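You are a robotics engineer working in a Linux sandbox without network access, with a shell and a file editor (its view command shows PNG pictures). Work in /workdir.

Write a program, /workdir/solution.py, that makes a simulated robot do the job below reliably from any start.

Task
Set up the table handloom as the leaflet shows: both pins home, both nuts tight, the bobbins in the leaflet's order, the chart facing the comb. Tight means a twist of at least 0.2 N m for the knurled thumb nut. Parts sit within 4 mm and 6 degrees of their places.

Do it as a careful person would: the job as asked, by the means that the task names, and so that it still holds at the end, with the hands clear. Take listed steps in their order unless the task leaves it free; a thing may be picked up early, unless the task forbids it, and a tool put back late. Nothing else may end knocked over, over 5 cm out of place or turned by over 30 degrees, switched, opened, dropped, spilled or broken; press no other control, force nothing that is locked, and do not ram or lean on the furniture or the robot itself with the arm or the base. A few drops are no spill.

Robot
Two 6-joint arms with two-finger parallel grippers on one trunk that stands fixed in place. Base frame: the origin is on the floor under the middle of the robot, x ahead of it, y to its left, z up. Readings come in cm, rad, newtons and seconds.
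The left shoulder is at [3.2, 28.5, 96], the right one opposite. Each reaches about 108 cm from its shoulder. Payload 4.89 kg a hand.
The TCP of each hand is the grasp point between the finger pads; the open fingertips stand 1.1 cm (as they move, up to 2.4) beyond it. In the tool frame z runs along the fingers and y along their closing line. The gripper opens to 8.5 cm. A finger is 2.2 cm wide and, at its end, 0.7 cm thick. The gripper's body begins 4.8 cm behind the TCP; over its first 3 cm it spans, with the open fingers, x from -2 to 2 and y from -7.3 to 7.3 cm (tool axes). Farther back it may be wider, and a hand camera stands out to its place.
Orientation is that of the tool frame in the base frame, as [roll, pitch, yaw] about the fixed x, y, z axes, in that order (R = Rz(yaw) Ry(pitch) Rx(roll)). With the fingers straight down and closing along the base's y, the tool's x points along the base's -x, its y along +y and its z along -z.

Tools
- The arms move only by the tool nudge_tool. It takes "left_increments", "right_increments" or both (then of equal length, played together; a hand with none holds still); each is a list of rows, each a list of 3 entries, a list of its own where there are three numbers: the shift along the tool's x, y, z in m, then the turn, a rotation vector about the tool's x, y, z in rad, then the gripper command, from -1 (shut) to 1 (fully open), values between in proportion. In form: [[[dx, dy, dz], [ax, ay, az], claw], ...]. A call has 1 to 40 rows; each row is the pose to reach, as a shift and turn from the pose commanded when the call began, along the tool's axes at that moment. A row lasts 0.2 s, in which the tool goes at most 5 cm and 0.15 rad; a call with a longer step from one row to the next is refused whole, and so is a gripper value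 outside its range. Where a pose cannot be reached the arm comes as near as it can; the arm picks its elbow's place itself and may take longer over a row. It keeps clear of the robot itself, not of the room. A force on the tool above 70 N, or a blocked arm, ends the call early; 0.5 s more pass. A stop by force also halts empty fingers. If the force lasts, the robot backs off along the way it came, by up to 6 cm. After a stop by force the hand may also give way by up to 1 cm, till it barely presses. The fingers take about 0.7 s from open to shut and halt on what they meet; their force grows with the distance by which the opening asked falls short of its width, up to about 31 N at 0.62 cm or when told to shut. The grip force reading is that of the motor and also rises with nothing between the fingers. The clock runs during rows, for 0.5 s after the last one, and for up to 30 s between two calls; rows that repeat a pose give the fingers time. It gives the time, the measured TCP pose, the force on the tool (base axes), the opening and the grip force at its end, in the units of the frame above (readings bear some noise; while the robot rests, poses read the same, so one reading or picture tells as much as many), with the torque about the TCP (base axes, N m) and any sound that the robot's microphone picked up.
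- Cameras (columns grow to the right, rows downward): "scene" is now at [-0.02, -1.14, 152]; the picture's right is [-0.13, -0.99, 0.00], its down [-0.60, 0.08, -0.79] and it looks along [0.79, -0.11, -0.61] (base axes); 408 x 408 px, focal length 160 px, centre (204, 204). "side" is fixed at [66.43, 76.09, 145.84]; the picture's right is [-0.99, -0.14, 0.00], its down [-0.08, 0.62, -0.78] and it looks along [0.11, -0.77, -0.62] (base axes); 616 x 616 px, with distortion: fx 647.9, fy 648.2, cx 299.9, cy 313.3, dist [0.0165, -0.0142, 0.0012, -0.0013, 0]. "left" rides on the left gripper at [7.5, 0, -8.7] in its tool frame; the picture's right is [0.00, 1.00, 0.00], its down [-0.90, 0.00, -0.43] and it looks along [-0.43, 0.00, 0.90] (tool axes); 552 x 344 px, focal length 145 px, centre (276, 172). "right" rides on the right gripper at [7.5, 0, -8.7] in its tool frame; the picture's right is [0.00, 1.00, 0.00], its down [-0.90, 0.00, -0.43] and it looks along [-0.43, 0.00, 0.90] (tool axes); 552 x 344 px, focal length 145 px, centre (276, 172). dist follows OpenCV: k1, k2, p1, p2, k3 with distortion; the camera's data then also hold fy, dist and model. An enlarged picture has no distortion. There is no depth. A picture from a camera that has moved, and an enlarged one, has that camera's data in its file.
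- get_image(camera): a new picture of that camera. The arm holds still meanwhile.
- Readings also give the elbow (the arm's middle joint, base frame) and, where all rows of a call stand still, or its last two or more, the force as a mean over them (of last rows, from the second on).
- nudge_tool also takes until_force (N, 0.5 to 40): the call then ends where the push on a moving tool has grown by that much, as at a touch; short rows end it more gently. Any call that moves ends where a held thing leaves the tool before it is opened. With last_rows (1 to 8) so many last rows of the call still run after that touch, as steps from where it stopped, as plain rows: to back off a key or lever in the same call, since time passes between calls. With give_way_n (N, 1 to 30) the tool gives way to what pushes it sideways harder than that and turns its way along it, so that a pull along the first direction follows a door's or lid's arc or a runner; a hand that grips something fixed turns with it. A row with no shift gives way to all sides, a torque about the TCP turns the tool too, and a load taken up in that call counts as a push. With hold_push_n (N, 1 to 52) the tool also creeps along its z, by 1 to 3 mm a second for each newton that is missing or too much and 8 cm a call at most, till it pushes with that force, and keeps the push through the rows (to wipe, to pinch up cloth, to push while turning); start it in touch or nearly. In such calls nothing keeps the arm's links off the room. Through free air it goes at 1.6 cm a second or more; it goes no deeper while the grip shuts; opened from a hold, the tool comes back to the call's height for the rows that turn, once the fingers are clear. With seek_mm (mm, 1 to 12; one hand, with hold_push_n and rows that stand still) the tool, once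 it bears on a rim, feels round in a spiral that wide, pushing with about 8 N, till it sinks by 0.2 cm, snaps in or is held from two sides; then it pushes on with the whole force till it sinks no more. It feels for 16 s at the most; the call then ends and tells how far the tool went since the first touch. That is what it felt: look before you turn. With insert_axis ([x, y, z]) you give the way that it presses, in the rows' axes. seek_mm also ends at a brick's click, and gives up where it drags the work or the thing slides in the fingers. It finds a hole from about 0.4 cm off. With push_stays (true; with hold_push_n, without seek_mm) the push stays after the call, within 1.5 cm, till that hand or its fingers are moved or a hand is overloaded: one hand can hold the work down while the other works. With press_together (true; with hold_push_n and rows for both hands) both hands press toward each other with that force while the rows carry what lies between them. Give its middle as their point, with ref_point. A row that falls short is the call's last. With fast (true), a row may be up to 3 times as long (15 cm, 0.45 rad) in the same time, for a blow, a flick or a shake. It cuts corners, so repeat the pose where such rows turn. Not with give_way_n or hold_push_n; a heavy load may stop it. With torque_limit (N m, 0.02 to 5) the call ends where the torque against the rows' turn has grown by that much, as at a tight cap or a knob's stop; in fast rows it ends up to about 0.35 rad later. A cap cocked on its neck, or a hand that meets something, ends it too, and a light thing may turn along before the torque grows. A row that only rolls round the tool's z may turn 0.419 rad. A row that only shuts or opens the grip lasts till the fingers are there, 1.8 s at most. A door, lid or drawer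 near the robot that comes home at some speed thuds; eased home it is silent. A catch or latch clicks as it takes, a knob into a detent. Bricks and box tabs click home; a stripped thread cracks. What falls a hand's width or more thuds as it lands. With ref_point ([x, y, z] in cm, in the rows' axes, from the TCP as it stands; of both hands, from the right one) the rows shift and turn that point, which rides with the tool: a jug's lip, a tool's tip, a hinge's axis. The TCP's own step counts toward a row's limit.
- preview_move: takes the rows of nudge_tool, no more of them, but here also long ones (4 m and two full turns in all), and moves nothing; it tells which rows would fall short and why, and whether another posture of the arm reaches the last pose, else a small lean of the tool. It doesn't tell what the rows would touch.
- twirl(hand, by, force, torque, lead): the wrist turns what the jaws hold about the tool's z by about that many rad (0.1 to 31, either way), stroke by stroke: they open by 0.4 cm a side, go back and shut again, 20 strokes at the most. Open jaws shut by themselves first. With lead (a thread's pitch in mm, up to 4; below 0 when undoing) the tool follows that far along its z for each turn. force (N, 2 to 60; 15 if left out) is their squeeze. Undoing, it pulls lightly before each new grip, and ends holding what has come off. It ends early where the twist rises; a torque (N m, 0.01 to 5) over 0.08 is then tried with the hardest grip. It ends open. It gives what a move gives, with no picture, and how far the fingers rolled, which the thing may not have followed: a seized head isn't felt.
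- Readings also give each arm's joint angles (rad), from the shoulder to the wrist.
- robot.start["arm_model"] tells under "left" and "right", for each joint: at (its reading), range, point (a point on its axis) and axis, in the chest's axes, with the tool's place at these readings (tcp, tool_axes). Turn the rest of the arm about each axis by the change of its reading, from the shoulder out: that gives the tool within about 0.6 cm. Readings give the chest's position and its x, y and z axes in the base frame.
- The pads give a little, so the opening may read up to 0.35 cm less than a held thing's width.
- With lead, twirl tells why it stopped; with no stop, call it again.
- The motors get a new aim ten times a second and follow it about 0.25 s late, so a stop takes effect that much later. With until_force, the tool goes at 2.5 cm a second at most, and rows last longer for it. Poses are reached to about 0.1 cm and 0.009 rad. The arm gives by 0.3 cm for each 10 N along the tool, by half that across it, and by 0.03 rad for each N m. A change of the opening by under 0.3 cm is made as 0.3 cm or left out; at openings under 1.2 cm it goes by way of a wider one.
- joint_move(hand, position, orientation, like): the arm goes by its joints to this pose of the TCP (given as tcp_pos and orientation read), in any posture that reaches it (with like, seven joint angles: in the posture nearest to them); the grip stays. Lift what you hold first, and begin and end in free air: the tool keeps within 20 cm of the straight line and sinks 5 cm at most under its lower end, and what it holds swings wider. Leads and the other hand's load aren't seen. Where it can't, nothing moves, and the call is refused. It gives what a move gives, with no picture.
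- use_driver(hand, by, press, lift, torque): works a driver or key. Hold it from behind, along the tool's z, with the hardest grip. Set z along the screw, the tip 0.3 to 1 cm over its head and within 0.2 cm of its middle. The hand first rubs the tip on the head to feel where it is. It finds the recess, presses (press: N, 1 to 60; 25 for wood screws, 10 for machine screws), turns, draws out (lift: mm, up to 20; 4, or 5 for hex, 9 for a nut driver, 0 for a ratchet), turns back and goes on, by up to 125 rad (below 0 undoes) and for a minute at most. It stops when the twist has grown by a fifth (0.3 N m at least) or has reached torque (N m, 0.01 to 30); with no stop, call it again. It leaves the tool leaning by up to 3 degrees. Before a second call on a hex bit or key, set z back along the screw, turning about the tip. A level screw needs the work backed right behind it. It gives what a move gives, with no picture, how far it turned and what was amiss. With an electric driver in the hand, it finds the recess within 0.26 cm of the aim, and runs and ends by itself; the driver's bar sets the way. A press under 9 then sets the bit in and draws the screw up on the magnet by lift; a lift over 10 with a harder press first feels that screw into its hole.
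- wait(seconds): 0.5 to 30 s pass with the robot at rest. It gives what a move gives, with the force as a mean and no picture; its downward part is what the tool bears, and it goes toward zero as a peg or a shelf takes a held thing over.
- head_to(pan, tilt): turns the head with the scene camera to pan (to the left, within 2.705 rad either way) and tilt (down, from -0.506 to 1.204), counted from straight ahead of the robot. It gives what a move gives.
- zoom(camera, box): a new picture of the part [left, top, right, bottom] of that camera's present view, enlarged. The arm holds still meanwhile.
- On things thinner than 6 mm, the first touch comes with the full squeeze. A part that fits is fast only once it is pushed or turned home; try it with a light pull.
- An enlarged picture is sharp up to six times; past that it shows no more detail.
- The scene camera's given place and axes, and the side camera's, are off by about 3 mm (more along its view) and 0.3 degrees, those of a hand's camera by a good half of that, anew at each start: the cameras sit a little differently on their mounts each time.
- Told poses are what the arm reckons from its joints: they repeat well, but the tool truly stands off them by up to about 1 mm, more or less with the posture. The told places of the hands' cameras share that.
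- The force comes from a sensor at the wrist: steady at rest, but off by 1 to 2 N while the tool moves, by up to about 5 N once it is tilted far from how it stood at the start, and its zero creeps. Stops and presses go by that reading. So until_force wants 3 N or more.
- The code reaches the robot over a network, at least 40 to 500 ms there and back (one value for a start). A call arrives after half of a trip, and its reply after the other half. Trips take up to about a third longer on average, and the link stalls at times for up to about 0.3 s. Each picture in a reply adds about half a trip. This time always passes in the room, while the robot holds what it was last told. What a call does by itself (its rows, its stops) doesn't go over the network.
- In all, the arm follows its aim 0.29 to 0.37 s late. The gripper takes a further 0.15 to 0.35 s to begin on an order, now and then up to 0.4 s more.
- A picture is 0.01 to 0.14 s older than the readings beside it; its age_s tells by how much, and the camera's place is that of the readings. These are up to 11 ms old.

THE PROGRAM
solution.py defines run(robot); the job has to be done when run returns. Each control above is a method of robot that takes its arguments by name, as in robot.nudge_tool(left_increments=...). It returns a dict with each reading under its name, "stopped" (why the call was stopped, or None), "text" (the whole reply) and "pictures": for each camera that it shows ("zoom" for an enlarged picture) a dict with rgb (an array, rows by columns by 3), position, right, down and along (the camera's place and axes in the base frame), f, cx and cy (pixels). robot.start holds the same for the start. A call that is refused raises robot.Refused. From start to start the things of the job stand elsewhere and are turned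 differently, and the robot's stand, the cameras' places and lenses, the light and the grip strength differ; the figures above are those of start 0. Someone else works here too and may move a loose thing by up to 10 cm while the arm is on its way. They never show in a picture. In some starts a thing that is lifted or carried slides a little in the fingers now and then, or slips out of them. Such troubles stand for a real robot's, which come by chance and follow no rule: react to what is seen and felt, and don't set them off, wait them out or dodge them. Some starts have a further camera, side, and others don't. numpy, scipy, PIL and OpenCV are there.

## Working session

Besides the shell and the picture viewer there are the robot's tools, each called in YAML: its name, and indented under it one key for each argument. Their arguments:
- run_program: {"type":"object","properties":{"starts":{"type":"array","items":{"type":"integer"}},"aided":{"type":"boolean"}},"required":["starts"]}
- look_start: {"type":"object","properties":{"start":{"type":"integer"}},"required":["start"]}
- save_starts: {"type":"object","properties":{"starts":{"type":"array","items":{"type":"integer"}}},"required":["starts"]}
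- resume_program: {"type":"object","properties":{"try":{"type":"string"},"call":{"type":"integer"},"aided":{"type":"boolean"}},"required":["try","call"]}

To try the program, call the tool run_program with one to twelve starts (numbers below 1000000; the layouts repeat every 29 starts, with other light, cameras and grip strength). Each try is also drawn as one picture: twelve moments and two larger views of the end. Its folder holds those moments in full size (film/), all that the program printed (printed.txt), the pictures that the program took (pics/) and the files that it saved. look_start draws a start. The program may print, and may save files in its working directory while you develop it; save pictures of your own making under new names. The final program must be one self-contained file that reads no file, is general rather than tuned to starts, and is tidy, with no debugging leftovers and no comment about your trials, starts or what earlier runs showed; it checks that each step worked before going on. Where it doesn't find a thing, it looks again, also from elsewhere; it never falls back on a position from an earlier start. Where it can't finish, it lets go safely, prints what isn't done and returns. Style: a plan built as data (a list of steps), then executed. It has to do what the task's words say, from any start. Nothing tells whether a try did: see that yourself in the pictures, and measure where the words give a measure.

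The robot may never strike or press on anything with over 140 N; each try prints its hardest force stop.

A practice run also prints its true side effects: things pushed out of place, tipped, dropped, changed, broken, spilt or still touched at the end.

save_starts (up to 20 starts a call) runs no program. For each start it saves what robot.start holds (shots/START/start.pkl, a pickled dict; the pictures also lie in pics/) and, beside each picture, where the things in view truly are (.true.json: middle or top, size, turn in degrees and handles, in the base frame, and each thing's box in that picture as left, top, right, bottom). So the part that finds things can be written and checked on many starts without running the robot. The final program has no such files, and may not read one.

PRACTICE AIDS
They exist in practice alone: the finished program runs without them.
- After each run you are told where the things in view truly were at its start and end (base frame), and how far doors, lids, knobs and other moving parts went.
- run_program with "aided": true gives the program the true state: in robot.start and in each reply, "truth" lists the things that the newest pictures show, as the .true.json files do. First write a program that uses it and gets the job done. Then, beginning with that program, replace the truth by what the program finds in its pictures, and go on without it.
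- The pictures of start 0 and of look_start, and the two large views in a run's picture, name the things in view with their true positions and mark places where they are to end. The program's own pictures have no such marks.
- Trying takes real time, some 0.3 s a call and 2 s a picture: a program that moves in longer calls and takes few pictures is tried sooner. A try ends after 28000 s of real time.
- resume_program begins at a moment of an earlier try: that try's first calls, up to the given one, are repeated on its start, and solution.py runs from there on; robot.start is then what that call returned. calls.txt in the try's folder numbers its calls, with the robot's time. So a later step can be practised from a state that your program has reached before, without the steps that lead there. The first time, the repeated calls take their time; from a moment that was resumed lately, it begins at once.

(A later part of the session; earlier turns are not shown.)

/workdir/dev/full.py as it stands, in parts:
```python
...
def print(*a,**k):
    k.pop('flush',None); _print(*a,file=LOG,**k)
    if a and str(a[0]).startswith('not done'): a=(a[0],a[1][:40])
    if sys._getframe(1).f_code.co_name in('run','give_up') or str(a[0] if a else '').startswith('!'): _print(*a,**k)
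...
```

```bash
cd /workdir; awk '/== put the comb in place call 168/{f=1} f{print; n++} n>34{exit}' runs/041_start435/log.txt | cut -c1-175; echo ......; awk '/== put the chart in place call 211/{f=1} f{print; n++} n>30{exit}' runs/041_start438/log.txt | cut -c1-175; grep -B16 "chart slipped" runs/041_start438/log.txt | cut -c1-175
```

```text
== put the comb in place call 168 t230.0 cpu51
 > make_room t230.0 comb
 > close_in t242.1 left
  fit26 bobbin 0.80/2.6 d[-0.1  -0.   -0.04][0. 0. 0.]
  t252.9 left -> [72.93 12.22 77.75][180.    0.  -93.2] err[-0.03  0.   -0.11] F[-0.2, 0.1, -0.1] gap3.8 
 > find_in_hand t257.2 left
  find_in_hand bobbin None support 0.69 moved [-0.05 -0.02  0.01] 0.3deg [0.69 0.69 0.47 0.34 0.25 0.39]
  pic27
  weight bobbin 0.6
 > lay_down t257.2 left
 > set_down t257.2 left
  t267.0 left -> [70.03 -0.06 76.9 ][179.9  -0.2 180. ] err[-0.03  0.04  0.14] F[-0.4, 0.0, 3.1] gap2.4 
 > make_room t271.1 comb
 > close_in t271.1 left
  fit28 bobbin 0.79/2.7 d[-0.02 -0.02 -0.05][ 0. -0. -0.]
  t280.9 left -> [69.73 -0.02 77.09][180.  15. 180.] err[ 0.04 -0.02  0.02] F[-1.3, -0.1, -0.2] gap3.76 
 > find_in_hand t285.2 left
  find_in_hand bobbin None support 0.75 moved [0.02 0.01 0.05] 0.2deg [0.75 0.75 0.5  0.31 0.32 0.25]
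  pic29
  weight bobbin 0.3
 > lay_down t285.2 left
 > set_down t285.2 left
  t288.8 left -> [69.78 -0.01 76.96][-179.9   14.7 -180. ] err[0.   0.03 0.17] F[-1.4, 0.3, 2.4] gap2.4 
 > make_room t293.0 comb
 > close_in t293.0 left
  fit30 bobbin 0.78/2.7 d[ 0.01  0.01 -0.07][-0. -0. -0.]
  t301.2 left -> [69.76  0.01 77.07][-180.   15. -180.] err[-0.01 -0.05  0.04] F[-1.1, 0.0, 0.1] gap3.76 
 > find_in_hand t305.5 left
  find_in_hand bobbin None support 0.77 moved [0.   0.02 0.08] 0.1deg [0.77 0.79 0.54 0.3  0.32 0.25]
  pic31
  weight bobbin 1.1
 > lay_down t305.5 left
 > set_down t305.5 left
  t309.3 left -> [69.73 -0.02 76.96][179.9  14.8 180. ] err[0.05 0.03 0.15] F[-0.5, -0.2, 0.5] gap2.4 stopped in row 10 (left hand): the force on the tool changed by as much a
 > make_room t313.6 comb
......
== put the chart in place call 211 t358.7 cpu607
 > close_in t399.5 right
  fit31 chart 0.85/1.9 d[-0.03 -0.01  0.03][-0.7  1.   0.3]
  t410.9 right -> [74.53 -3.39 77.54][-179.7   -8.8  168.1] err[ 0.03 -0.02 -0.09] F[-0.6, -0.4, 0.4] gap8.5 
  weight chart 1.3
 > lay_down t415.6 right
 > hand_over t415.6 right
   at [74.57 -3.41 80.5 ][-179.9   -8.7  168.1] [1.03 1.84 0.07 0.52] ['load/base 1.68', 'load/comb -0.47']
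   at [ 64.   0. 100.][-180.   60. -120.] [ 1.96  3.28  0.7  -0.51] []
   at [74.57 -3.41 80.5 ][-179.9   -8.7  168.1] [1.03 1.84 0.07 0.52] ['load/base 1.68', 'load/comb -0.47']
   at [ 64.   0. 100.][120.   0. 150.] [1.96 3.28 0.7  1.06] []
   at [74.57 -3.41 80.5 ][-179.9   -8.7  168.1] [1.03 1.84 0.07 0.52] ['load/base 1.68', 'load/comb -0.47']
   at [ 64.   0. 100.][-120.    0.  -30.] [ 1.96  3.28  0.7  -2.08] []
   at [74.57 -3.41 80.5 ][-179.9   -8.7  168.1] [1.03 1.84 0.07 0.52] ['load/base 1.68', 'load/comb -0.47']
   at [ 64.   0. 100.][180. -60.  60.] [1.96 3.28 0.7  2.64] []
   at [74.57 -3.41 80.5 ][-179.9   -8.7  168.1] [1.03 1.84 0.07 0.52] ['load/base 1.68', 'load/comb -0.47']
   at [ 64.   0. 100.][-180.   60.  -90.] [ 1.75  2.45  1.03 -1.32] []
   at [74.57 -3.41 80.5 ][-179.9   -8.7  168.1] [1.03 1.84 0.07 0.52] ['load/base 1.68', 'load/comb -0.47']
   at [ 64.   0. 100.][120.   0. 180.] [1.75 2.45 1.03 0.25] []
   at [74.57 -3.41 80.5 ][-179.9   -8.7  168.1] [1.03 1.84 0.07 0.52] ['load/base 1.68', 'load/comb -0.47']
   at [ 64.   0. 100.][180. -60.  90.] [1.75 2.45 1.03 1.82] []
   at [74.57 -3.41 80.5 ][-179.9   -8.7  168.1] [1.03 1.84 0.07 0.52] ['load/base 1.68', 'load/comb -0.47']
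   at [ 64.   0. 100.][-180.   30. -120.] [ 1.69  2.47  0.34 -0.65] []
   at [74.57 -3.41 80.5 ][-179.9   -8.7  168.1] [1.03 1.84 0.07 0.52] ['load/base 1.68', 'load/comb -0.47']
   at [ 64.   0. 100.][150.   0. 150.] [1.69 2.47 0.34 0.92] []
   at [74.57 -3.41 80.5 ][-179.9   -8.7  168.1] [1.03 1.84 0.07 0.52] ['load/base 1.68', 'load/comb -0.47']
   at [ 64.   0. 100.][-150.    0.  -30.] [ 1.69  2.47  0.34 -2.22] []
   at [74.57 -3.41 80.5 ][-179.9   -8.7  168.1] [1.03 1.84 0.07 0.52] ['load/base 1.68', 'load/comb -0.47']
   at [ 64.   0. 100.][180. -30.  60.] [1.69 2.47 0.34 2.49] []
   at [74.57 -3.41 80.5 ][-179.9   -8.7  168.1] [1.03 1.84 0.07 0.52] ['load/base 1.68', 'load/comb -0.47']
   at [ 64.   0. 100.][-180.   30.  -90.] [ 1.53  2.12  0.5  -1.26] []
 > line_up t299.2 left comb
  fit27 base 0.60/6.9 d[ 0.07 -0.01 -0.03][ 0.1 -0.   0.1]; comb 0.71/5.4 d[ 0.09  0.02 -0.07][0.2 1.1 1.3]
 > find_in_hand t305.2 left
  find_in_hand comb None support 0.70 moved [-0. -0.  0.] 0.0deg [0.7  0.71 0.71 0.38 0.37 0.35 0.4 ]
  t311.4 left -> [69.45 -2.38 82.66][-179.7   13.4  168.6] err[0.01 0.08 0.07] F[0.1, -0.2, 2.6] gap1.6 
  fit28 base 0.61/7.0 d[-0.05  0.   -0.04][0.  0.1 0. ]; comb 0.68/6.9 d[-0.04 -0.03 -0.11][ 0.1  0.6 -0.1]
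  is_seated comb True support 0.67 moved [-0.01 -0.01  0.04] 179.7deg [0.68 0.67 0.4  0.39 0.3  0.51 0.5 ]
== put the chart in place call 182 t317.3 cpu51
 > close_in t317.3 left
  fit29 chart 0.73/1.2 d[-0.08 -0.06 -0.02][-0.   0.3 -0.3]
  t335.2 left -> [75.95 33.35 83.39][179.8 -15.  -92.9] err[-0.   -0.02  0.01] F[1.2, 0.3, -0.1] gap1.76 
 > find_in_hand t340.1 left
  find_in_hand chart None support 0.72 moved [ 0.06  0.08 -1.52] 0.8deg [0.53 0.72]
  pic30
  weight chart 0.5
 > line_up t344.6 left chart
put the chart in place: the chart slipped out of the fingers
```

```bash
cd /workdir; awk '/== put the chart in place call 221/{f=1} /== put the lower beam/{exit} f{print}' runs/041_start437/log.txt | grep -v "stock\|mounts\|  pic\|> find_in\|weight" | cut -c1-165 > /tmp/l.txt; wc -l /tmp/l.txt; head -42 /tmp/l.txt; echo ...; tail -42 /tmp/l.txt; grep -A12 "== inspect" runs/041_start437/log.txt | cut -c1-330
```

```text
203 /tmp/l.txt
== put the chart in place call 221 t311.5 cpu56
 > make_room t311.5 chart
 > close_in t324.1 right
  fit33 head rail 0.68/2.7 d[ 0.02 -0.03  0.05][0.9 0.2 0. ]
  t334.7 right -> [ 80.59 -22.12  78.19][ 179.2   -0.3 -179.4] err[ 0.02 -0.02  0.01] F[0.3, 0.1, 0.4] gap3.92 
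  find_in_hand head rail None support 0.73 moved [-0.01 -0.02 -0.14] 0.3deg [0.73 0.73 0.73]
 > lay_down t338.9 right
 > set_down t338.9 right
  t348.4 right -> [70.01 -0.03 76.56][179.8  -0.1  90. ] err[ 0.09 -0.04  0.09] F[0.0, 0.1, 0.8] gap2.59 
 > make_room t352.8 chart
 > close_in t361.9 left
  fit35 head rail 0.62/2.7 d[-0.04 -0.    0.05][-0.1  0.9 -0.3]
  t373.0 left -> [69.97 -0.   76.62][179.1  -0.1 -90.3] err[ 0.02 -0.01  0.04] F[-0.3, 1.1, 1.4] gap4.0 
  find_in_hand head rail None support 0.72 moved [-0.05  0.   -0.03] 0.6deg [0.72 0.72 0.73]
 > lay_down t377.4 left
 > set_down t377.4 left
  t390.7 left -> [69.94  0.   76.48][179.7  -0.4  90. ] err[-0.   -0.01  0.19] F[0.4, 0.6, 1.4] gap2.59 stopped in row 10 (left hand): the force on the tool changed 
 > make_room t395.1 chart
 > close_in t395.1 left
  fit37 head rail 0.64/2.8 d[-0.13  0.03  0.06][-0.   0.6 -0. ]
  t415.2 left -> [69.88  0.03 76.62][179.4  -0.  -90. ] err[ 0.03  0.01 -0.03] F[0.2, 0.4, 0.7] gap4.0 
  find_in_hand head rail None support 0.73 moved [-0.07 -0.   -0.05] 0.2deg [0.73 0.73 0.73]
 > lay_down t419.4 left
 > set_down t419.4 left
  t432.4 left -> [69.93 -0.01 76.43][179.8  -0.1  90. ] err[ 0.04 -0.01  0.19] F[-0.6, 0.4, 3.6] gap2.59 
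 > make_room t436.8 chart
 > close_in t436.8 left
  fit39 head rail 0.64/2.7 d[-0.12  0.04  0.05][-0.1  0.6 -0.1]
  t457.1 left -> [69.89  0.04 76.61][179.4  -0.1 -90.1] err[ 0.01 -0.02  0.03] F[-0.2, 0.6, 1.1] gap4.0 
  find_in_hand head rail None support 0.75 moved [-0.06 -0.01 -0.07] 0.4deg [0.75 0.75 0.75]
 > lay_down t461.3 left
 > set_down t461.3 left
  t474.5 left -> [69.94  0.01 76.51][179.8  -0.2  89.7] err[-0.04 -0.03  0.15] F[0.1, -0.3, 1.3] gap2.59 stopped in row 10 (left hand): the force on the tool changed
 > make_room t478.6 chart
 > close_in t478.6 left
  fit41 head rail 0.67/2.7 d[-0.19  0.03  0.04][-0.1  0.6 -0.4]
  t500.3 left -> [69.82  0.03 76.61][179.4  -0.1 -90.4] err[ 0.01  0.   -0.05] F[-0.2, 0.8, 0.7] gap4.0 
  find_in_hand head rail None support 0.74 moved [-0.07  0.01 -0.06] 0.2deg [0.74 0.74 0.74]
 > lay_down t504.7 left
 > set_down t504.7 left
  t517.8 left -> [69.93  0.01 76.42][179.8  -0.5  90. ] err[ 0.02 -0.04  0.16] F[-0.5, 0.1, 3.9] gap2.59 
 > make_room t522.0 chart
...
 > lay_down t1068.4 right
 > set_down t1068.4 right
  t1072.6 right -> [ 80.69 -33.03  77.53][-179.6    0.1 -179.4] err[0.02 0.   0.14] F[-0.1, -0.3, 2.9] gap2.13 stopped in row 10 (right hand): the force on the tool 
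 > make_room t1076.8 chart
 > close_in t1076.8 right
  fit66 beam 0.73/1.8 d[-0.12  0.01  0.05][-0.  -0.3 -0. ]
  t1095.7 right -> [ 80.56 -33.02  77.72][-179.5    0.6 -179.4] err[-0.01  0.01 -0.03] F[-0.4, -0.4, 0.9] gap3.51 
 > lay_down t1100.2 right
 > set_down t1100.2 right
  t1104.2 right -> [ 80.54 -33.02  77.54][-179.6    0.6 -179.4] err[ 0.   -0.01  0.14] F[-0.4, -0.5, 1.0] gap2.13 stopped in row 10 (right hand): the force on the to
 > make_room t1109.0 chart
 > close_in t1109.0 right
  fit67 beam 0.74/1.8 d[0.01 0.02 0.01][-0. -0. -0.]
  t1127.7 right -> [ 80.55 -33.    77.73][-179.6    0.6 -179.4] err[ 0.04 -0.01 -0.01] F[0.1, -0.6, 1.3] gap3.51 
 > lay_down t1132.0 right
 > set_down t1132.0 right
  t1135.9 right -> [ 80.59 -33.02  77.58][-179.6    0.6 -179.4] err[ 0.01 -0.01  0.16] F[-0.1, -0.6, 1.7] gap2.13 stopped in row 10 (right hand): the force on the to
 > make_room t1140.1 chart
 > close_in t1140.1 right
  fit68 beam 0.70/1.8 d[ 0.1   0.02 -0.06][-0.   0.4 -0. ]
  t1157.3 right -> [ 80.67 -33.    77.68][-179.6    0.2 -179.4] err[-0.04  0.04 -0.06] F[0.0, -0.3, 1.3] gap3.51 
 > lay_down t1161.5 right
 > set_down t1161.5 right
  t1165.3 right -> [ 80.62 -32.99  77.49][-179.6    0.2 -179.4] err[ 0.01 -0.02  0.14] F[0.1, -0.6, 2.9] gap2.13 stopped in row 10 (right hand): the force on the too
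put the chart in place: no grip takes the chart to its seat
== find the parts and read the leaflet call 539 t1169.5 cpu275
! lost chart 0.50/5.4 at [ 80.05 -22.59  76.08]
== put the chart in place call 555 t1174.9 cpu281
 > make_room t1174.9 chart
put the chart in place: no grip gets at the chart
== find the parts and read the leaflet call 555 t1174.9 cpu291
! lost beam 0.63/6.1 at [100.16 -17.94  74.96]
! lost chart 0.45/4.6 at [ 90.59 -22.33  75.5 ]
== put the chart in place call 570 t1193.8 cpu924
 > close_in t1228.1 right
  fit69 chart 0.24/1.2 d[-0.2  -0.25  0.02][-1.6  1.6  0.8]
put the chart in place: the chart is not where it was
== find the parts and read the leaflet call 575 t1236.4 cpu930
! lost chart 0.55/4.2 at [ 93.56 -22.99  78.2 ]
== put the chart in place call 619 t1317.5 cpu2741
  fit70 base 0.66/7.5 d[ 0.06 -0.08 -0.04][-0.  0.  0.]; chart 0.53/6.8 d[ 0.15 -0.07 -0.16][-0.7 -0.2  1.9]
  is_seated chart True support 0.46 moved [-0.2  -0.48  0.59] 3.2deg [0.52 0.46 0.43 0.44 0.42 0.45 0.42]
== inspect the loom call 1046 t2625.9 cpu3110
  fit124 base 0.69/7.4 d[0.17 0.17 0.1 ][ 0.  -0.1 -0.1]; upright 0.75/6.9 d[0.18 0.19 0.1 ][ 0.1 -0.3  0.5]; upright 0.74/7.0 d[0.19 0.16 0.09][-0.  -0.  -0.3]; pin 0.82/6.1 d[0.21 0.23 0.07][ 0.1 -0.2  0. ]; pin 0.78/6.1 d[0.13 0.2  0.07][ 0.  -0.2 -0.1]; comb 0.70/6.9 d[0.17 0.17 0.09][-0.  -0.2 -0.1]; chart 0.46/5.6 d[0.22 0
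  is_seated comb True support 0.70 moved [-0.   -0.    0.01] 0.1deg [0.7  0.7  0.48 0.44 0.38 0.5  0.53]
the loom is set up
end call 1050 t2631.6 cpu3111
```

```bash
cd /workdir; ls runs/041_start437/stock*; python3 - <<'EOF'
import cv2,numpy as np
a=cv2.imread('/workdir/runs/041_start437/stock_205.jpg'); print(a.shape)
b=cv2.imread('/workdir/runs/041_start437/fit070.jpg'); print(b.shape)
b=cv2.resize(b,None,fx=1500/b.shape[1],fy=1500/b.shape[1]); cv2.imwrite('/tmp/a.jpg',b)
EOF
```

```text
runs/041_start437/stock_153.jpg
runs/041_start437/stock_205.jpg
runs/041_start437/stock_409.jpg
runs/041_start437/stock_539.jpg
runs/041_start437/stock_555.jpg
runs/041_start437/stock_575.jpg
runs/041_start437/stock_6.jpg
runs/041_start437/stock_715.jpg
(1790, 1700, 3)
(408, 1521, 3)
```

View /tmp/a.jpg

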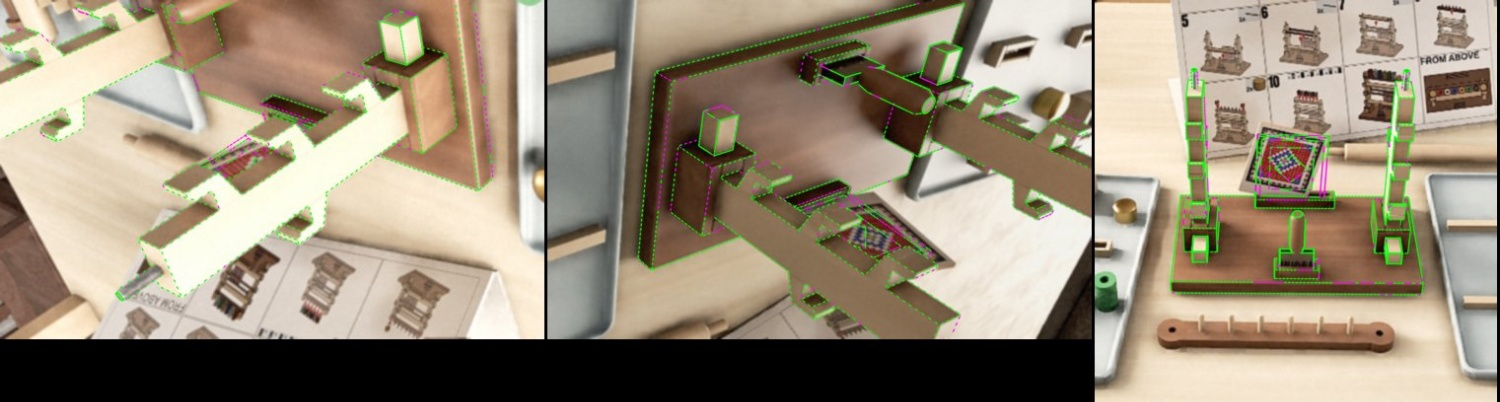

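```bash
cd /workdir; for r in runs/02[28]_* runs/03[1-3]_* runs/04*; do a=$(grep "is_seated chart" $r/log.txt 2>/dev/null| sed 's/.*chart \([TF]\)[a-z]* support \([0-9.]*\).*/\1\2/' | tr '\n' ','); b=$(grep -A1 "== inspect" $r/log.txt 2>/dev/null| grep -o "chart [0-9.]*/[0-9.]*" | tail -1 | cut -c7-); [ -n "$a" ] && echo -n "${r: -3}:$a$b  "; done | fold -w 200; echo; echo stock; grep -h "  stock" runs/03[1-3]_*/log.txt runs/04*/log.txt | grep -o "char[0-9.]*/[0-9.]*" | cut -c5-8 | sort | uniq -c | awk '{printf "%s:%s ",$2,$1}'; echo; sed -n 1,262p src/c_vision.py
```

```text
304:T0.84,T0.68,0.69/5.7  305:T0.76,T0.69,0.70/6.1  306:F0.76,F0.77,F0.77,T0.78,T0.70,0.70/5.3  307:T0.77,T0.70,0.72/6.1  308:F0.78,F0.78,  309:T0.76,T0.73,0.74/6.3  312:T0.84,T0.69,0.69/5.4  313:T0.7
6,T0.72,0.72/6.5  314:T0.81,T0.75,0.75/6.0  315:T0.70,T0.70,0.71/6.2  316:T0.77,T0.69,0.69/5.7  317:T0.78,0.67/5.7  318:T0.81,0.76/5.8  319:T0.83,0.78/5.6  320:T0.75,0.69/5.7  321:T0.79,0.72/6.0  322:
T0.79,0.76/6.3  323:T0.76,T0.79,  324:T0.80,  325:T0.81,0.80/5.4  326:T0.73,0.67/6.0  340:T0.80,  400:T0.76,T0.75,0.76/6.5  401:T0.79,0.58/6.2  402:T0.74,0.70/5.9  403:T0.76,0.73/6.0  404:T0.81,0.81/5
.7  405:T0.80,  406:T0.70,0.70/6.2  407:T0.77,0.69/5.7  408:T0.70,0.69/6.0  409:T0.81,0.78/6.3  410:T0.74,T0.78,0.68/6.0  411:T0.80,0.75/5.8  412:T0.85,0.82/5.4  414:T0.80,0.72/5.3  415:T0.30,0.36/5.4
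  416:T0.80,0.73/5.8  417:T0.77,T0.77,0.68/5.9  418:T0.77,T0.78,0.76/6.2  419:T0.84,0.78/6.1  420:T0.83,0.69/6.1  421:T0.78,  427:T0.72,0.71/5.6  432:T0.79,0.63/5.7  433:T0.80,0.77/5.8  434:T0.80,0.71
/5.8  436:T0.79,T0.80,0.74/5.7  437:T0.46,0.46/5.6  439:T0.73,0.67/6.1  440:T0.75,0.68/5.9  441:T0.79,0.75/5.5  442:T0.75,0.71/5.9  
stock
0.31:1 0.32:1 0.43:1 0.44:1 0.45:2 0.48:1 0.55:1 0.57:5 0.58:4 0.59:1 0.60:3 0.61:2 0.62:3 0.63:3 0.64:1 0.65:3 0.66:7 0.67:7 0.68:11 0.69:9 0.70:16 0.71:14 0.72:20 0.73:17 0.74:17 0.75:16 0.76:12 0.77:17 0.78:8 0.79:6 0.80:1 0.83:1 0.85:1 


# ---------------------------------------------------------------- pictures and model fitting
# A spread is the doubt in a pose: three shifts (cm) and three turns (degrees), in the axes of its anchor.

ON_TABLE = (0.6, 0.6, 0.08, 0.3, 0.3, 3)
ON_GROUND = (0.6, 0.6, 0.02, 0.3, 0.3, 3)
ON_LOOM = (0.06, 0.06, 0.04, 0.5, 0.5, 0.7)
IN_HAND = (0.15, 0.05, 0.15, 0.4, 0.8, 0.5)
ROLLED = (0.15, 0.05, 0.15, 1.5, 0.8, 5)
SLID = (0.4, 0.05, 0.4, 0.5, 4, 0.5)
STANDING = (0.3, 0.3, 0.1, 0.12, 0.12, 0.5)
FLAT = (0.6, 0.6, 0.003, 0.01, 0.01, 3)
ASTRAY = (0.6, 0.6, 0.6, 4, 4, 4)
LEVEL = (0.6, 0.6, 0.6, 0.3, 0.3, 4)
HAND_CAMERA = (0.2, 0.2, 0.2, 0.2, 0.2, 0.2)
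CALIBRATED = (0.001, 0.001, 0.001, 0.15, 0.15, 0.1)
HEAD_CAMERA = (0.4, 0.4, 0.6, 0.35, 0.35, 0.35)
FAINT, DIRECTIONS = 0.3, 10


def astray(kind):
    """The spread for a thing that may lie anyhow; a small one shows its tilt too poorly, and is taken as level."""
    return LEVEL if kind.shape.reach < 3 else ASTRAY


class Body:
    """A pose that fitting may move; it rides on its anchor, if it has one."""

    def __init__(self, pose, spread=ASTRAY, shape=None, name='', kind=None):
        self.shape, self.name, self.kind = shape, name, kind
        self.support, self.shown, self.colour, self.elusive = 0.0, 0.0, None, False
        self.way_in, self.origin, self.goal = (3 * Z,), None, None
        self.put(pose, spread)

    @property
    def frame(self):
        return self.anchor.pose if self.anchor else np.eye(4)

    @property
    def pose(self):
        return self.frame @ self.local

    @property
    def middle(self):
        return carry(self.pose, self.shape.middle)

    def put(self, pose, spread, anchor=None, pivot=None):
        self.anchor, self.spread = anchor, np.r_[spread[:3], np.radians(spread[3:])]
        self.pivot = pivot if pivot is not None else self.shape.middle if self.shape else np.zeros(3)
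        self.local = self.prior = inverse(self.frame) @ pose

    def chain(self):
        return [self] + (self.anchor.chain() if self.anchor else [])

    def drift(self):
        return np.r_[carry(self.local, self.pivot) - carry(self.prior, self.pivot),
                     to_twist(self.local @ inverse(self.prior))[3:]]

    def follow(self):
        """Lets the expected pose of a loose thing follow it along the table, at the same height and tilt."""
        x, y, _, _, _, yaw = self.drift()
        pivot = carry(self.prior, self.pivot)
        self.prior = shift(*pivot + (x, y, 0)) @ turn(Z, math.degrees(yaw)) @ shift(*-pivot) @ self.prior

    def nudge(self, twist):
        pivot = carry(self.local, self.pivot)
        self.local = shift(*pivot) @ from_twist(twist) @ shift(*-pivot) @ self.local


def told_pose(picture):
    axes = np.column_stack([picture['right'], picture['down'], picture['along']])
    return rigid(picture['position'], Rotation.from_matrix(axes).as_matrix())


def joined(tiles, axis):
    """Pictures set edge to edge, each as bright as the one before."""
    whole = np.float32(tiles[0])
    for tile in map(np.float32, tiles[1:]):
        gain = np.median((whole.take(-1, axis) + 10) / (tile.take(0, axis) + 10))
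        whole = np.concatenate([whole, gain * tile], axis)
    return whole


class Camera:
    """A camera on the head or on a hand; its mount is how it truly sits against its told place."""

    def __init__(self, robot, name, spread, carrier=None):
        picture = robot.start['pictures'][name]
        self.robot, self.name, self.focal = robot, name, picture['f']
        self.size = np.array(np.shape(picture['rgb'])[1::-1])
        self.place, self.mount = Body(np.eye(4)), Body(np.eye(4), spread)
        self.place.put(told_pose(picture), spread, carrier)

    def picture(self, points, zoom=1):
        """The part of the view that holds these points, in as many tiles as it takes to enlarge it by zoom."""
        local = carry(inverse(self.place.pose), points)
        pixels = np.clip(self.focal * local[:, :2] / np.maximum(local[:, 2:], 1) + self.size / 2, 0, self.size)
        span = np.ptp(pixels, axis=0)
        tile = self.size * np.clip((span / self.size).max(), 1 / 6, 1 / zoom)
        columns, rows = counts = np.ceil(span / tile - 0.05).astype(int).clip(1)
        corner = np.clip(pixels.min(0) + (span - counts * tile) / 2, 0, self.size - counts * tile)
        corners = [corner + tile * (column, row) for row in range(rows) for column in range(columns)]
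        tiles = [self.robot.zoom(camera=self.name, box=np.r_[at, at + tile].tolist())['pictures']['zoom'] for at in corners]
        strips = [joined([each['rgb'] for each in tiles[row * columns:][:columns]], 1) for row in range(rows)]
        return dict(tiles[0], rgb=joined(strips, 0))


class View:
    """A picture, its camera's mount, and the robot's own limbs as they stood in it."""

    def __init__(self, picture, mount, limbs):
        self.told, self.mount, self.limbs = told_pose(picture), mount, limbs
        self.focal, self.centre = picture['f'], np.array([picture['cx'], picture['cy']]) - 0.5
        self.tone = cv2.GaussianBlur(np.sqrt(picture['rgb'] + 6), (0, 0), 0.8)
        self.size = np.array(self.tone.shape[1::-1])

    @property
    def pose(self):
        return self.told @ self.mount.pose

    def project(self, points):
        pose = self.pose
        local = (points - pose[:3, 3]) @ pose[:3, :3]
        return self.focal * local[..., :2] / np.maximum(local[..., 2:], 0.5) + self.centre

    def inside(self, pixels, border=3):
        return ((pixels > border) & (pixels < self.size - 1 - border)).all(-1)

    def sample(self, pixels):
        grid = pixels.reshape(len(pixels), -1, 2).astype(np.float32)
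        values = cv2.remap(self.tone, grid, None, cv2.INTER_LINEAR, borderMode=cv2.BORDER_REPLICATE)
        return values.reshape(pixels.shape[:-1] + (-1,))

    def uncovered(self, points, others):
        free = self.inside(self.project(points))
        for shape, pose in self.limbs + [(other.shape, other.pose) for other in others]:
            back = inverse(pose)
            free[free] = ~shape.hides(carry(back, points[free]), carry(back, self.pose[:3, 3]))
        return free

    def outline(self, shape, pose):
        """The shape's edge points (own frame) that face the camera, and their normals in the picture."""
        eye = self.pose[:3, 3]
        points, directions = shape.outline(carry(inverse(pose), eye))
        step = self.project(carry(pose, points + 0.01 * directions)) - self.project(carry(pose, points))
        keep = np.linalg.norm(step, axis=1) * np.linalg.norm(carry(pose, points) - eye, axis=1) > 0.002 * self.focal
        return points[keep], unit(step[keep])[:, ::-1] * (1, -1)

    def edges_near(self, pixels, normals, span):
        """Offsets along each normal (pixels) and strengths of the four clearest edges within the span."""
        steps = np.arange(-math.ceil(span) - 2, math.ceil(span) + 3)
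        line = pixels[:, None] + steps[None, :, None] * normals[:, None]
        beside = normals[:, None, ::-1] * (1, -1)
        profile = sum(self.sample(line + offset * beside) for offset in (-1.5, 0, 1.5)) / 3
        slope = np.linalg.norm(profile[:, 2:] - profile[:, :-2], axis=2) / 2
        before, middle, after = slope[:, :-2], slope[:, 1:-1], slope[:, 2:]
        peaks = np.where((middle >= before) & (middle > after), middle, 0)
        offsets = steps[2:-2] + 0.5 * (before - after) / np.minimum(before - 2 * middle + after, -1e-6)
        best = np.argsort(-peaks, axis=1)[:, :4]
        return np.take_along_axis(offsets, best, 1), np.take_along_axis(peaks, best, 1)


def rarity(normals):
    """Weights that let a thing's few short edges count beside its many long ones."""
    return 1 / (((normals @ normals.T) ** 8).sum(1) + 8)


class Sighting:
    """The edges of one thing in one view, matched to edges of the picture."""

    def __init__(self, view, thing, others):
        self.view, self.thing = view, thing
        points, normals = view.outline(thing.shape, thing.pose)
        keep = view.uncovered(carry(thing.pose, points), [other for other in others if other is not thing])
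        self.points, self.normals = points[keep], normals[keep]
        self.scale = view.focal / np.linalg.norm(carry(thing.pose, self.points) - view.pose[:3, 3], axis=1)

    def match(self, slack):
        self.pixels = self.view.project(carry(self.thing.pose, self.points))
        self.width = np.maximum(slack * self.scale, 1.0)
        self.offsets, strength = self.view.edges_near(self.pixels, self.normals, min(2.5 * self.width.max(), 60))
        self.trust = strength ** 2 / (strength ** 2 + FAINT ** 2)

    def misses(self):
        """For each edge point: how far the picture's edge lies off (pixels) and how well it fits."""
        moved = ((self.view.project(carry(self.thing.pose, self.points)) - self.pixels) * self.normals).sum(1)
        miss = self.offsets - moved[:, None]
        weight = self.trust * np.exp(-0.5 * (miss / self.width[:, None]) ** 2)
        share = weight ** 2 / (np.sum(weight ** 2, axis=1, keepdims=True) + 1e-12)
        return (share * miss).sum(1), weight.max(1)

    def slopes(self, free):
        """How the edge points move along their normals for a twist of each free body."""
        camera, points = self.view.pose, carry(self.thing.pose, self.points)
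        local = carry(inverse(camera), points)
        lateral = (self.normals * local[:, :2]).sum(1) / local[:, 2]
        pull = self.view.focal / local[:, 2:] * np.column_stack([self.normals, -lateral]) @ camera[:3, :3].T
        movers = [(body, 1, body.frame, carry(body.pose, body.pivot)) for body in self.thing.chain()]
        slopes = np.zeros((len(points), len(free), 6))
        for body, sign, frame, pivot in movers + [(self.view.mount, -1, self.view.told, carry(camera, self.view.mount.pivot))]:
            if body in free:
                slopes[:, free.index(body)] = sign * np.hstack([pull @ frame[:3, :3],
                                                                np.cross(points - pivot, pull) @ frame[:3, :3]])
        return slopes.reshape(len(points), -1)


def adjust(free, seen, views, others, slacks=(0.3, 0.15, 0.08, 0.04)):
    """Moves the free bodies till the edges of the seen things lie on those of the pictures.

    Of each seen thing, shown then tells how much is in view, and support what share of that the pictures bear out."""
    for body in free:
        if body.shape and not body.anchor:
            body.follow()
    stiffness = np.concatenate([body.spread for body in free]) ** -2
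    for stage, slack in enumerate(slacks):
        if stage % 2 == 0:
            sightings = [Sighting(view, thing, others) for thing in seen for view in views]
            sightings = [sighting for sighting in sightings if len(sighting.points)]
        for sighting in sightings:
            sighting.match(slack)
        for _ in range(4):
            matrix, vector = np.diag(stiffness), -stiffness * np.concatenate([body.drift() for body in free])
            for sighting in sightings:
                (miss, weight), slopes = sighting.misses(), sighting.slopes(free)
                weighted = slopes.T * weight / ((0.1 * sighting.scale) ** 2 + 2)
                matrix, vector = matrix + weighted @ slopes, vector + weighted @ miss
            for body, twist in zip(free, np.linalg.solve(matrix, vector).reshape(-1, 6)):
                body.nudge(twist)
    for thing in seen:
        own = [(rarity(each.normals), each.misses()[1]) for each in sightings if each.thing is thing]
        thing.shown = sum(share.sum() for share, _ in own)
        thing.support = sum(share @ weight for share, weight in own) / (thing.shown + 0.2)
    return sightings


def tint_of(tone):
    return -np.diff(np.log(tone), axis=-1)


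def stain(tint, tints):
    """From 0 to 1, how much farther a tint lies from the nearest of these than light and camera account for."""
    distances = [np.linalg.norm(tint - np.float32(each), axis=-1) for each in tints] or [0 * tint[..., 0]]
    return np.clip((np.min(distances, axis=0) - 0.05) / 0.12, 0, 1)


class EdgeMap:
    """For each direction, how much more than by chance an edge runs within reach (pixels) of each place of a view.

    A last layer counts against the places that have none of the tints sought."""

    def __init__(self, view, reach, known, tints):
        self.view, self.pool = view, max(1, round(reach / 1.5))
        unexplained = np.ones(view.tone.shape[:2], np.float32)
        for thing in known:
            cv2.fillConvexPoly(unexplained, cv2.convexHull(np.int32(view.project(carry(thing.pose, thing.shape.skin)))), 0.3)
        gx, gy = (cv2.Sobel(view.tone, cv2.CV_32F, *order, scale=1 / 8) for order in ((1, 0), (0, 1)))
        cosine, sine = (gx * gx - gy * gy).sum(2), 2 * (gx * gy).sum(2)
        power = np.hypot(cosine, sine)
        layers, window = [], np.ones((2 * round(reach) + 1,) * 2, np.uint8)
        for angle in np.arange(DIRECTIONS) * 2 * math.pi / DIRECTIONS:
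            hit = np.maximum(2 * (cosine * math.cos(angle) + sine * math.sin(angle)) - power, 0) / (power + FAINT ** 2)
```

```bash
cd /workdir; ls runs/041_start435/stock* runs/041_start438/stock* | tr '\n' ' '; python3 - <<'EOF'
import cv2,numpy as np
a=cv2.imread('/workdir/runs/041_start435/stock_320.jpg'); b=cv2.imread('/workdir/runs/041_start438/stock_195.jpg'); c=cv2.imread('/workdir/runs/041_start438/stock_224.jpg'); print(a.shape,b.shape)
f=lambda i:cv2.resize(i[:, :1200],None,fx=.42,fy=.42,interpolation=cv2.INTER_AREA)
h=min(x.shape[0] for x in(a,b,c)); cv2.imwrite('/tmp/a.jpg',np.hstack([f(x[:h]) for x in(a,b,c)]))
EOF
```

```text
runs/041_start435/stock_150.jpg runs/041_start435/stock_320.jpg runs/041_start435/stock_486.jpg runs/041_start435/stock_6.jpg runs/041_start435/stock_657.jpg runs/041_start435/stock_827.jpg runs/041_start435/stock_998.jpg runs/041_start438/stock_144.jpg runs/041_start438/stock_195.jpg runs/041_start438/stock_224.jpg runs/041_start438/stock_240.jpg runs/041_start438/stock_255.jpg runs/041_start438/stock_269.jpg runs/041_start438/stock_283.jpg runs/041_start438/stock_6.jpg (2198, 1700, 3) (1790, 1700, 3)
```

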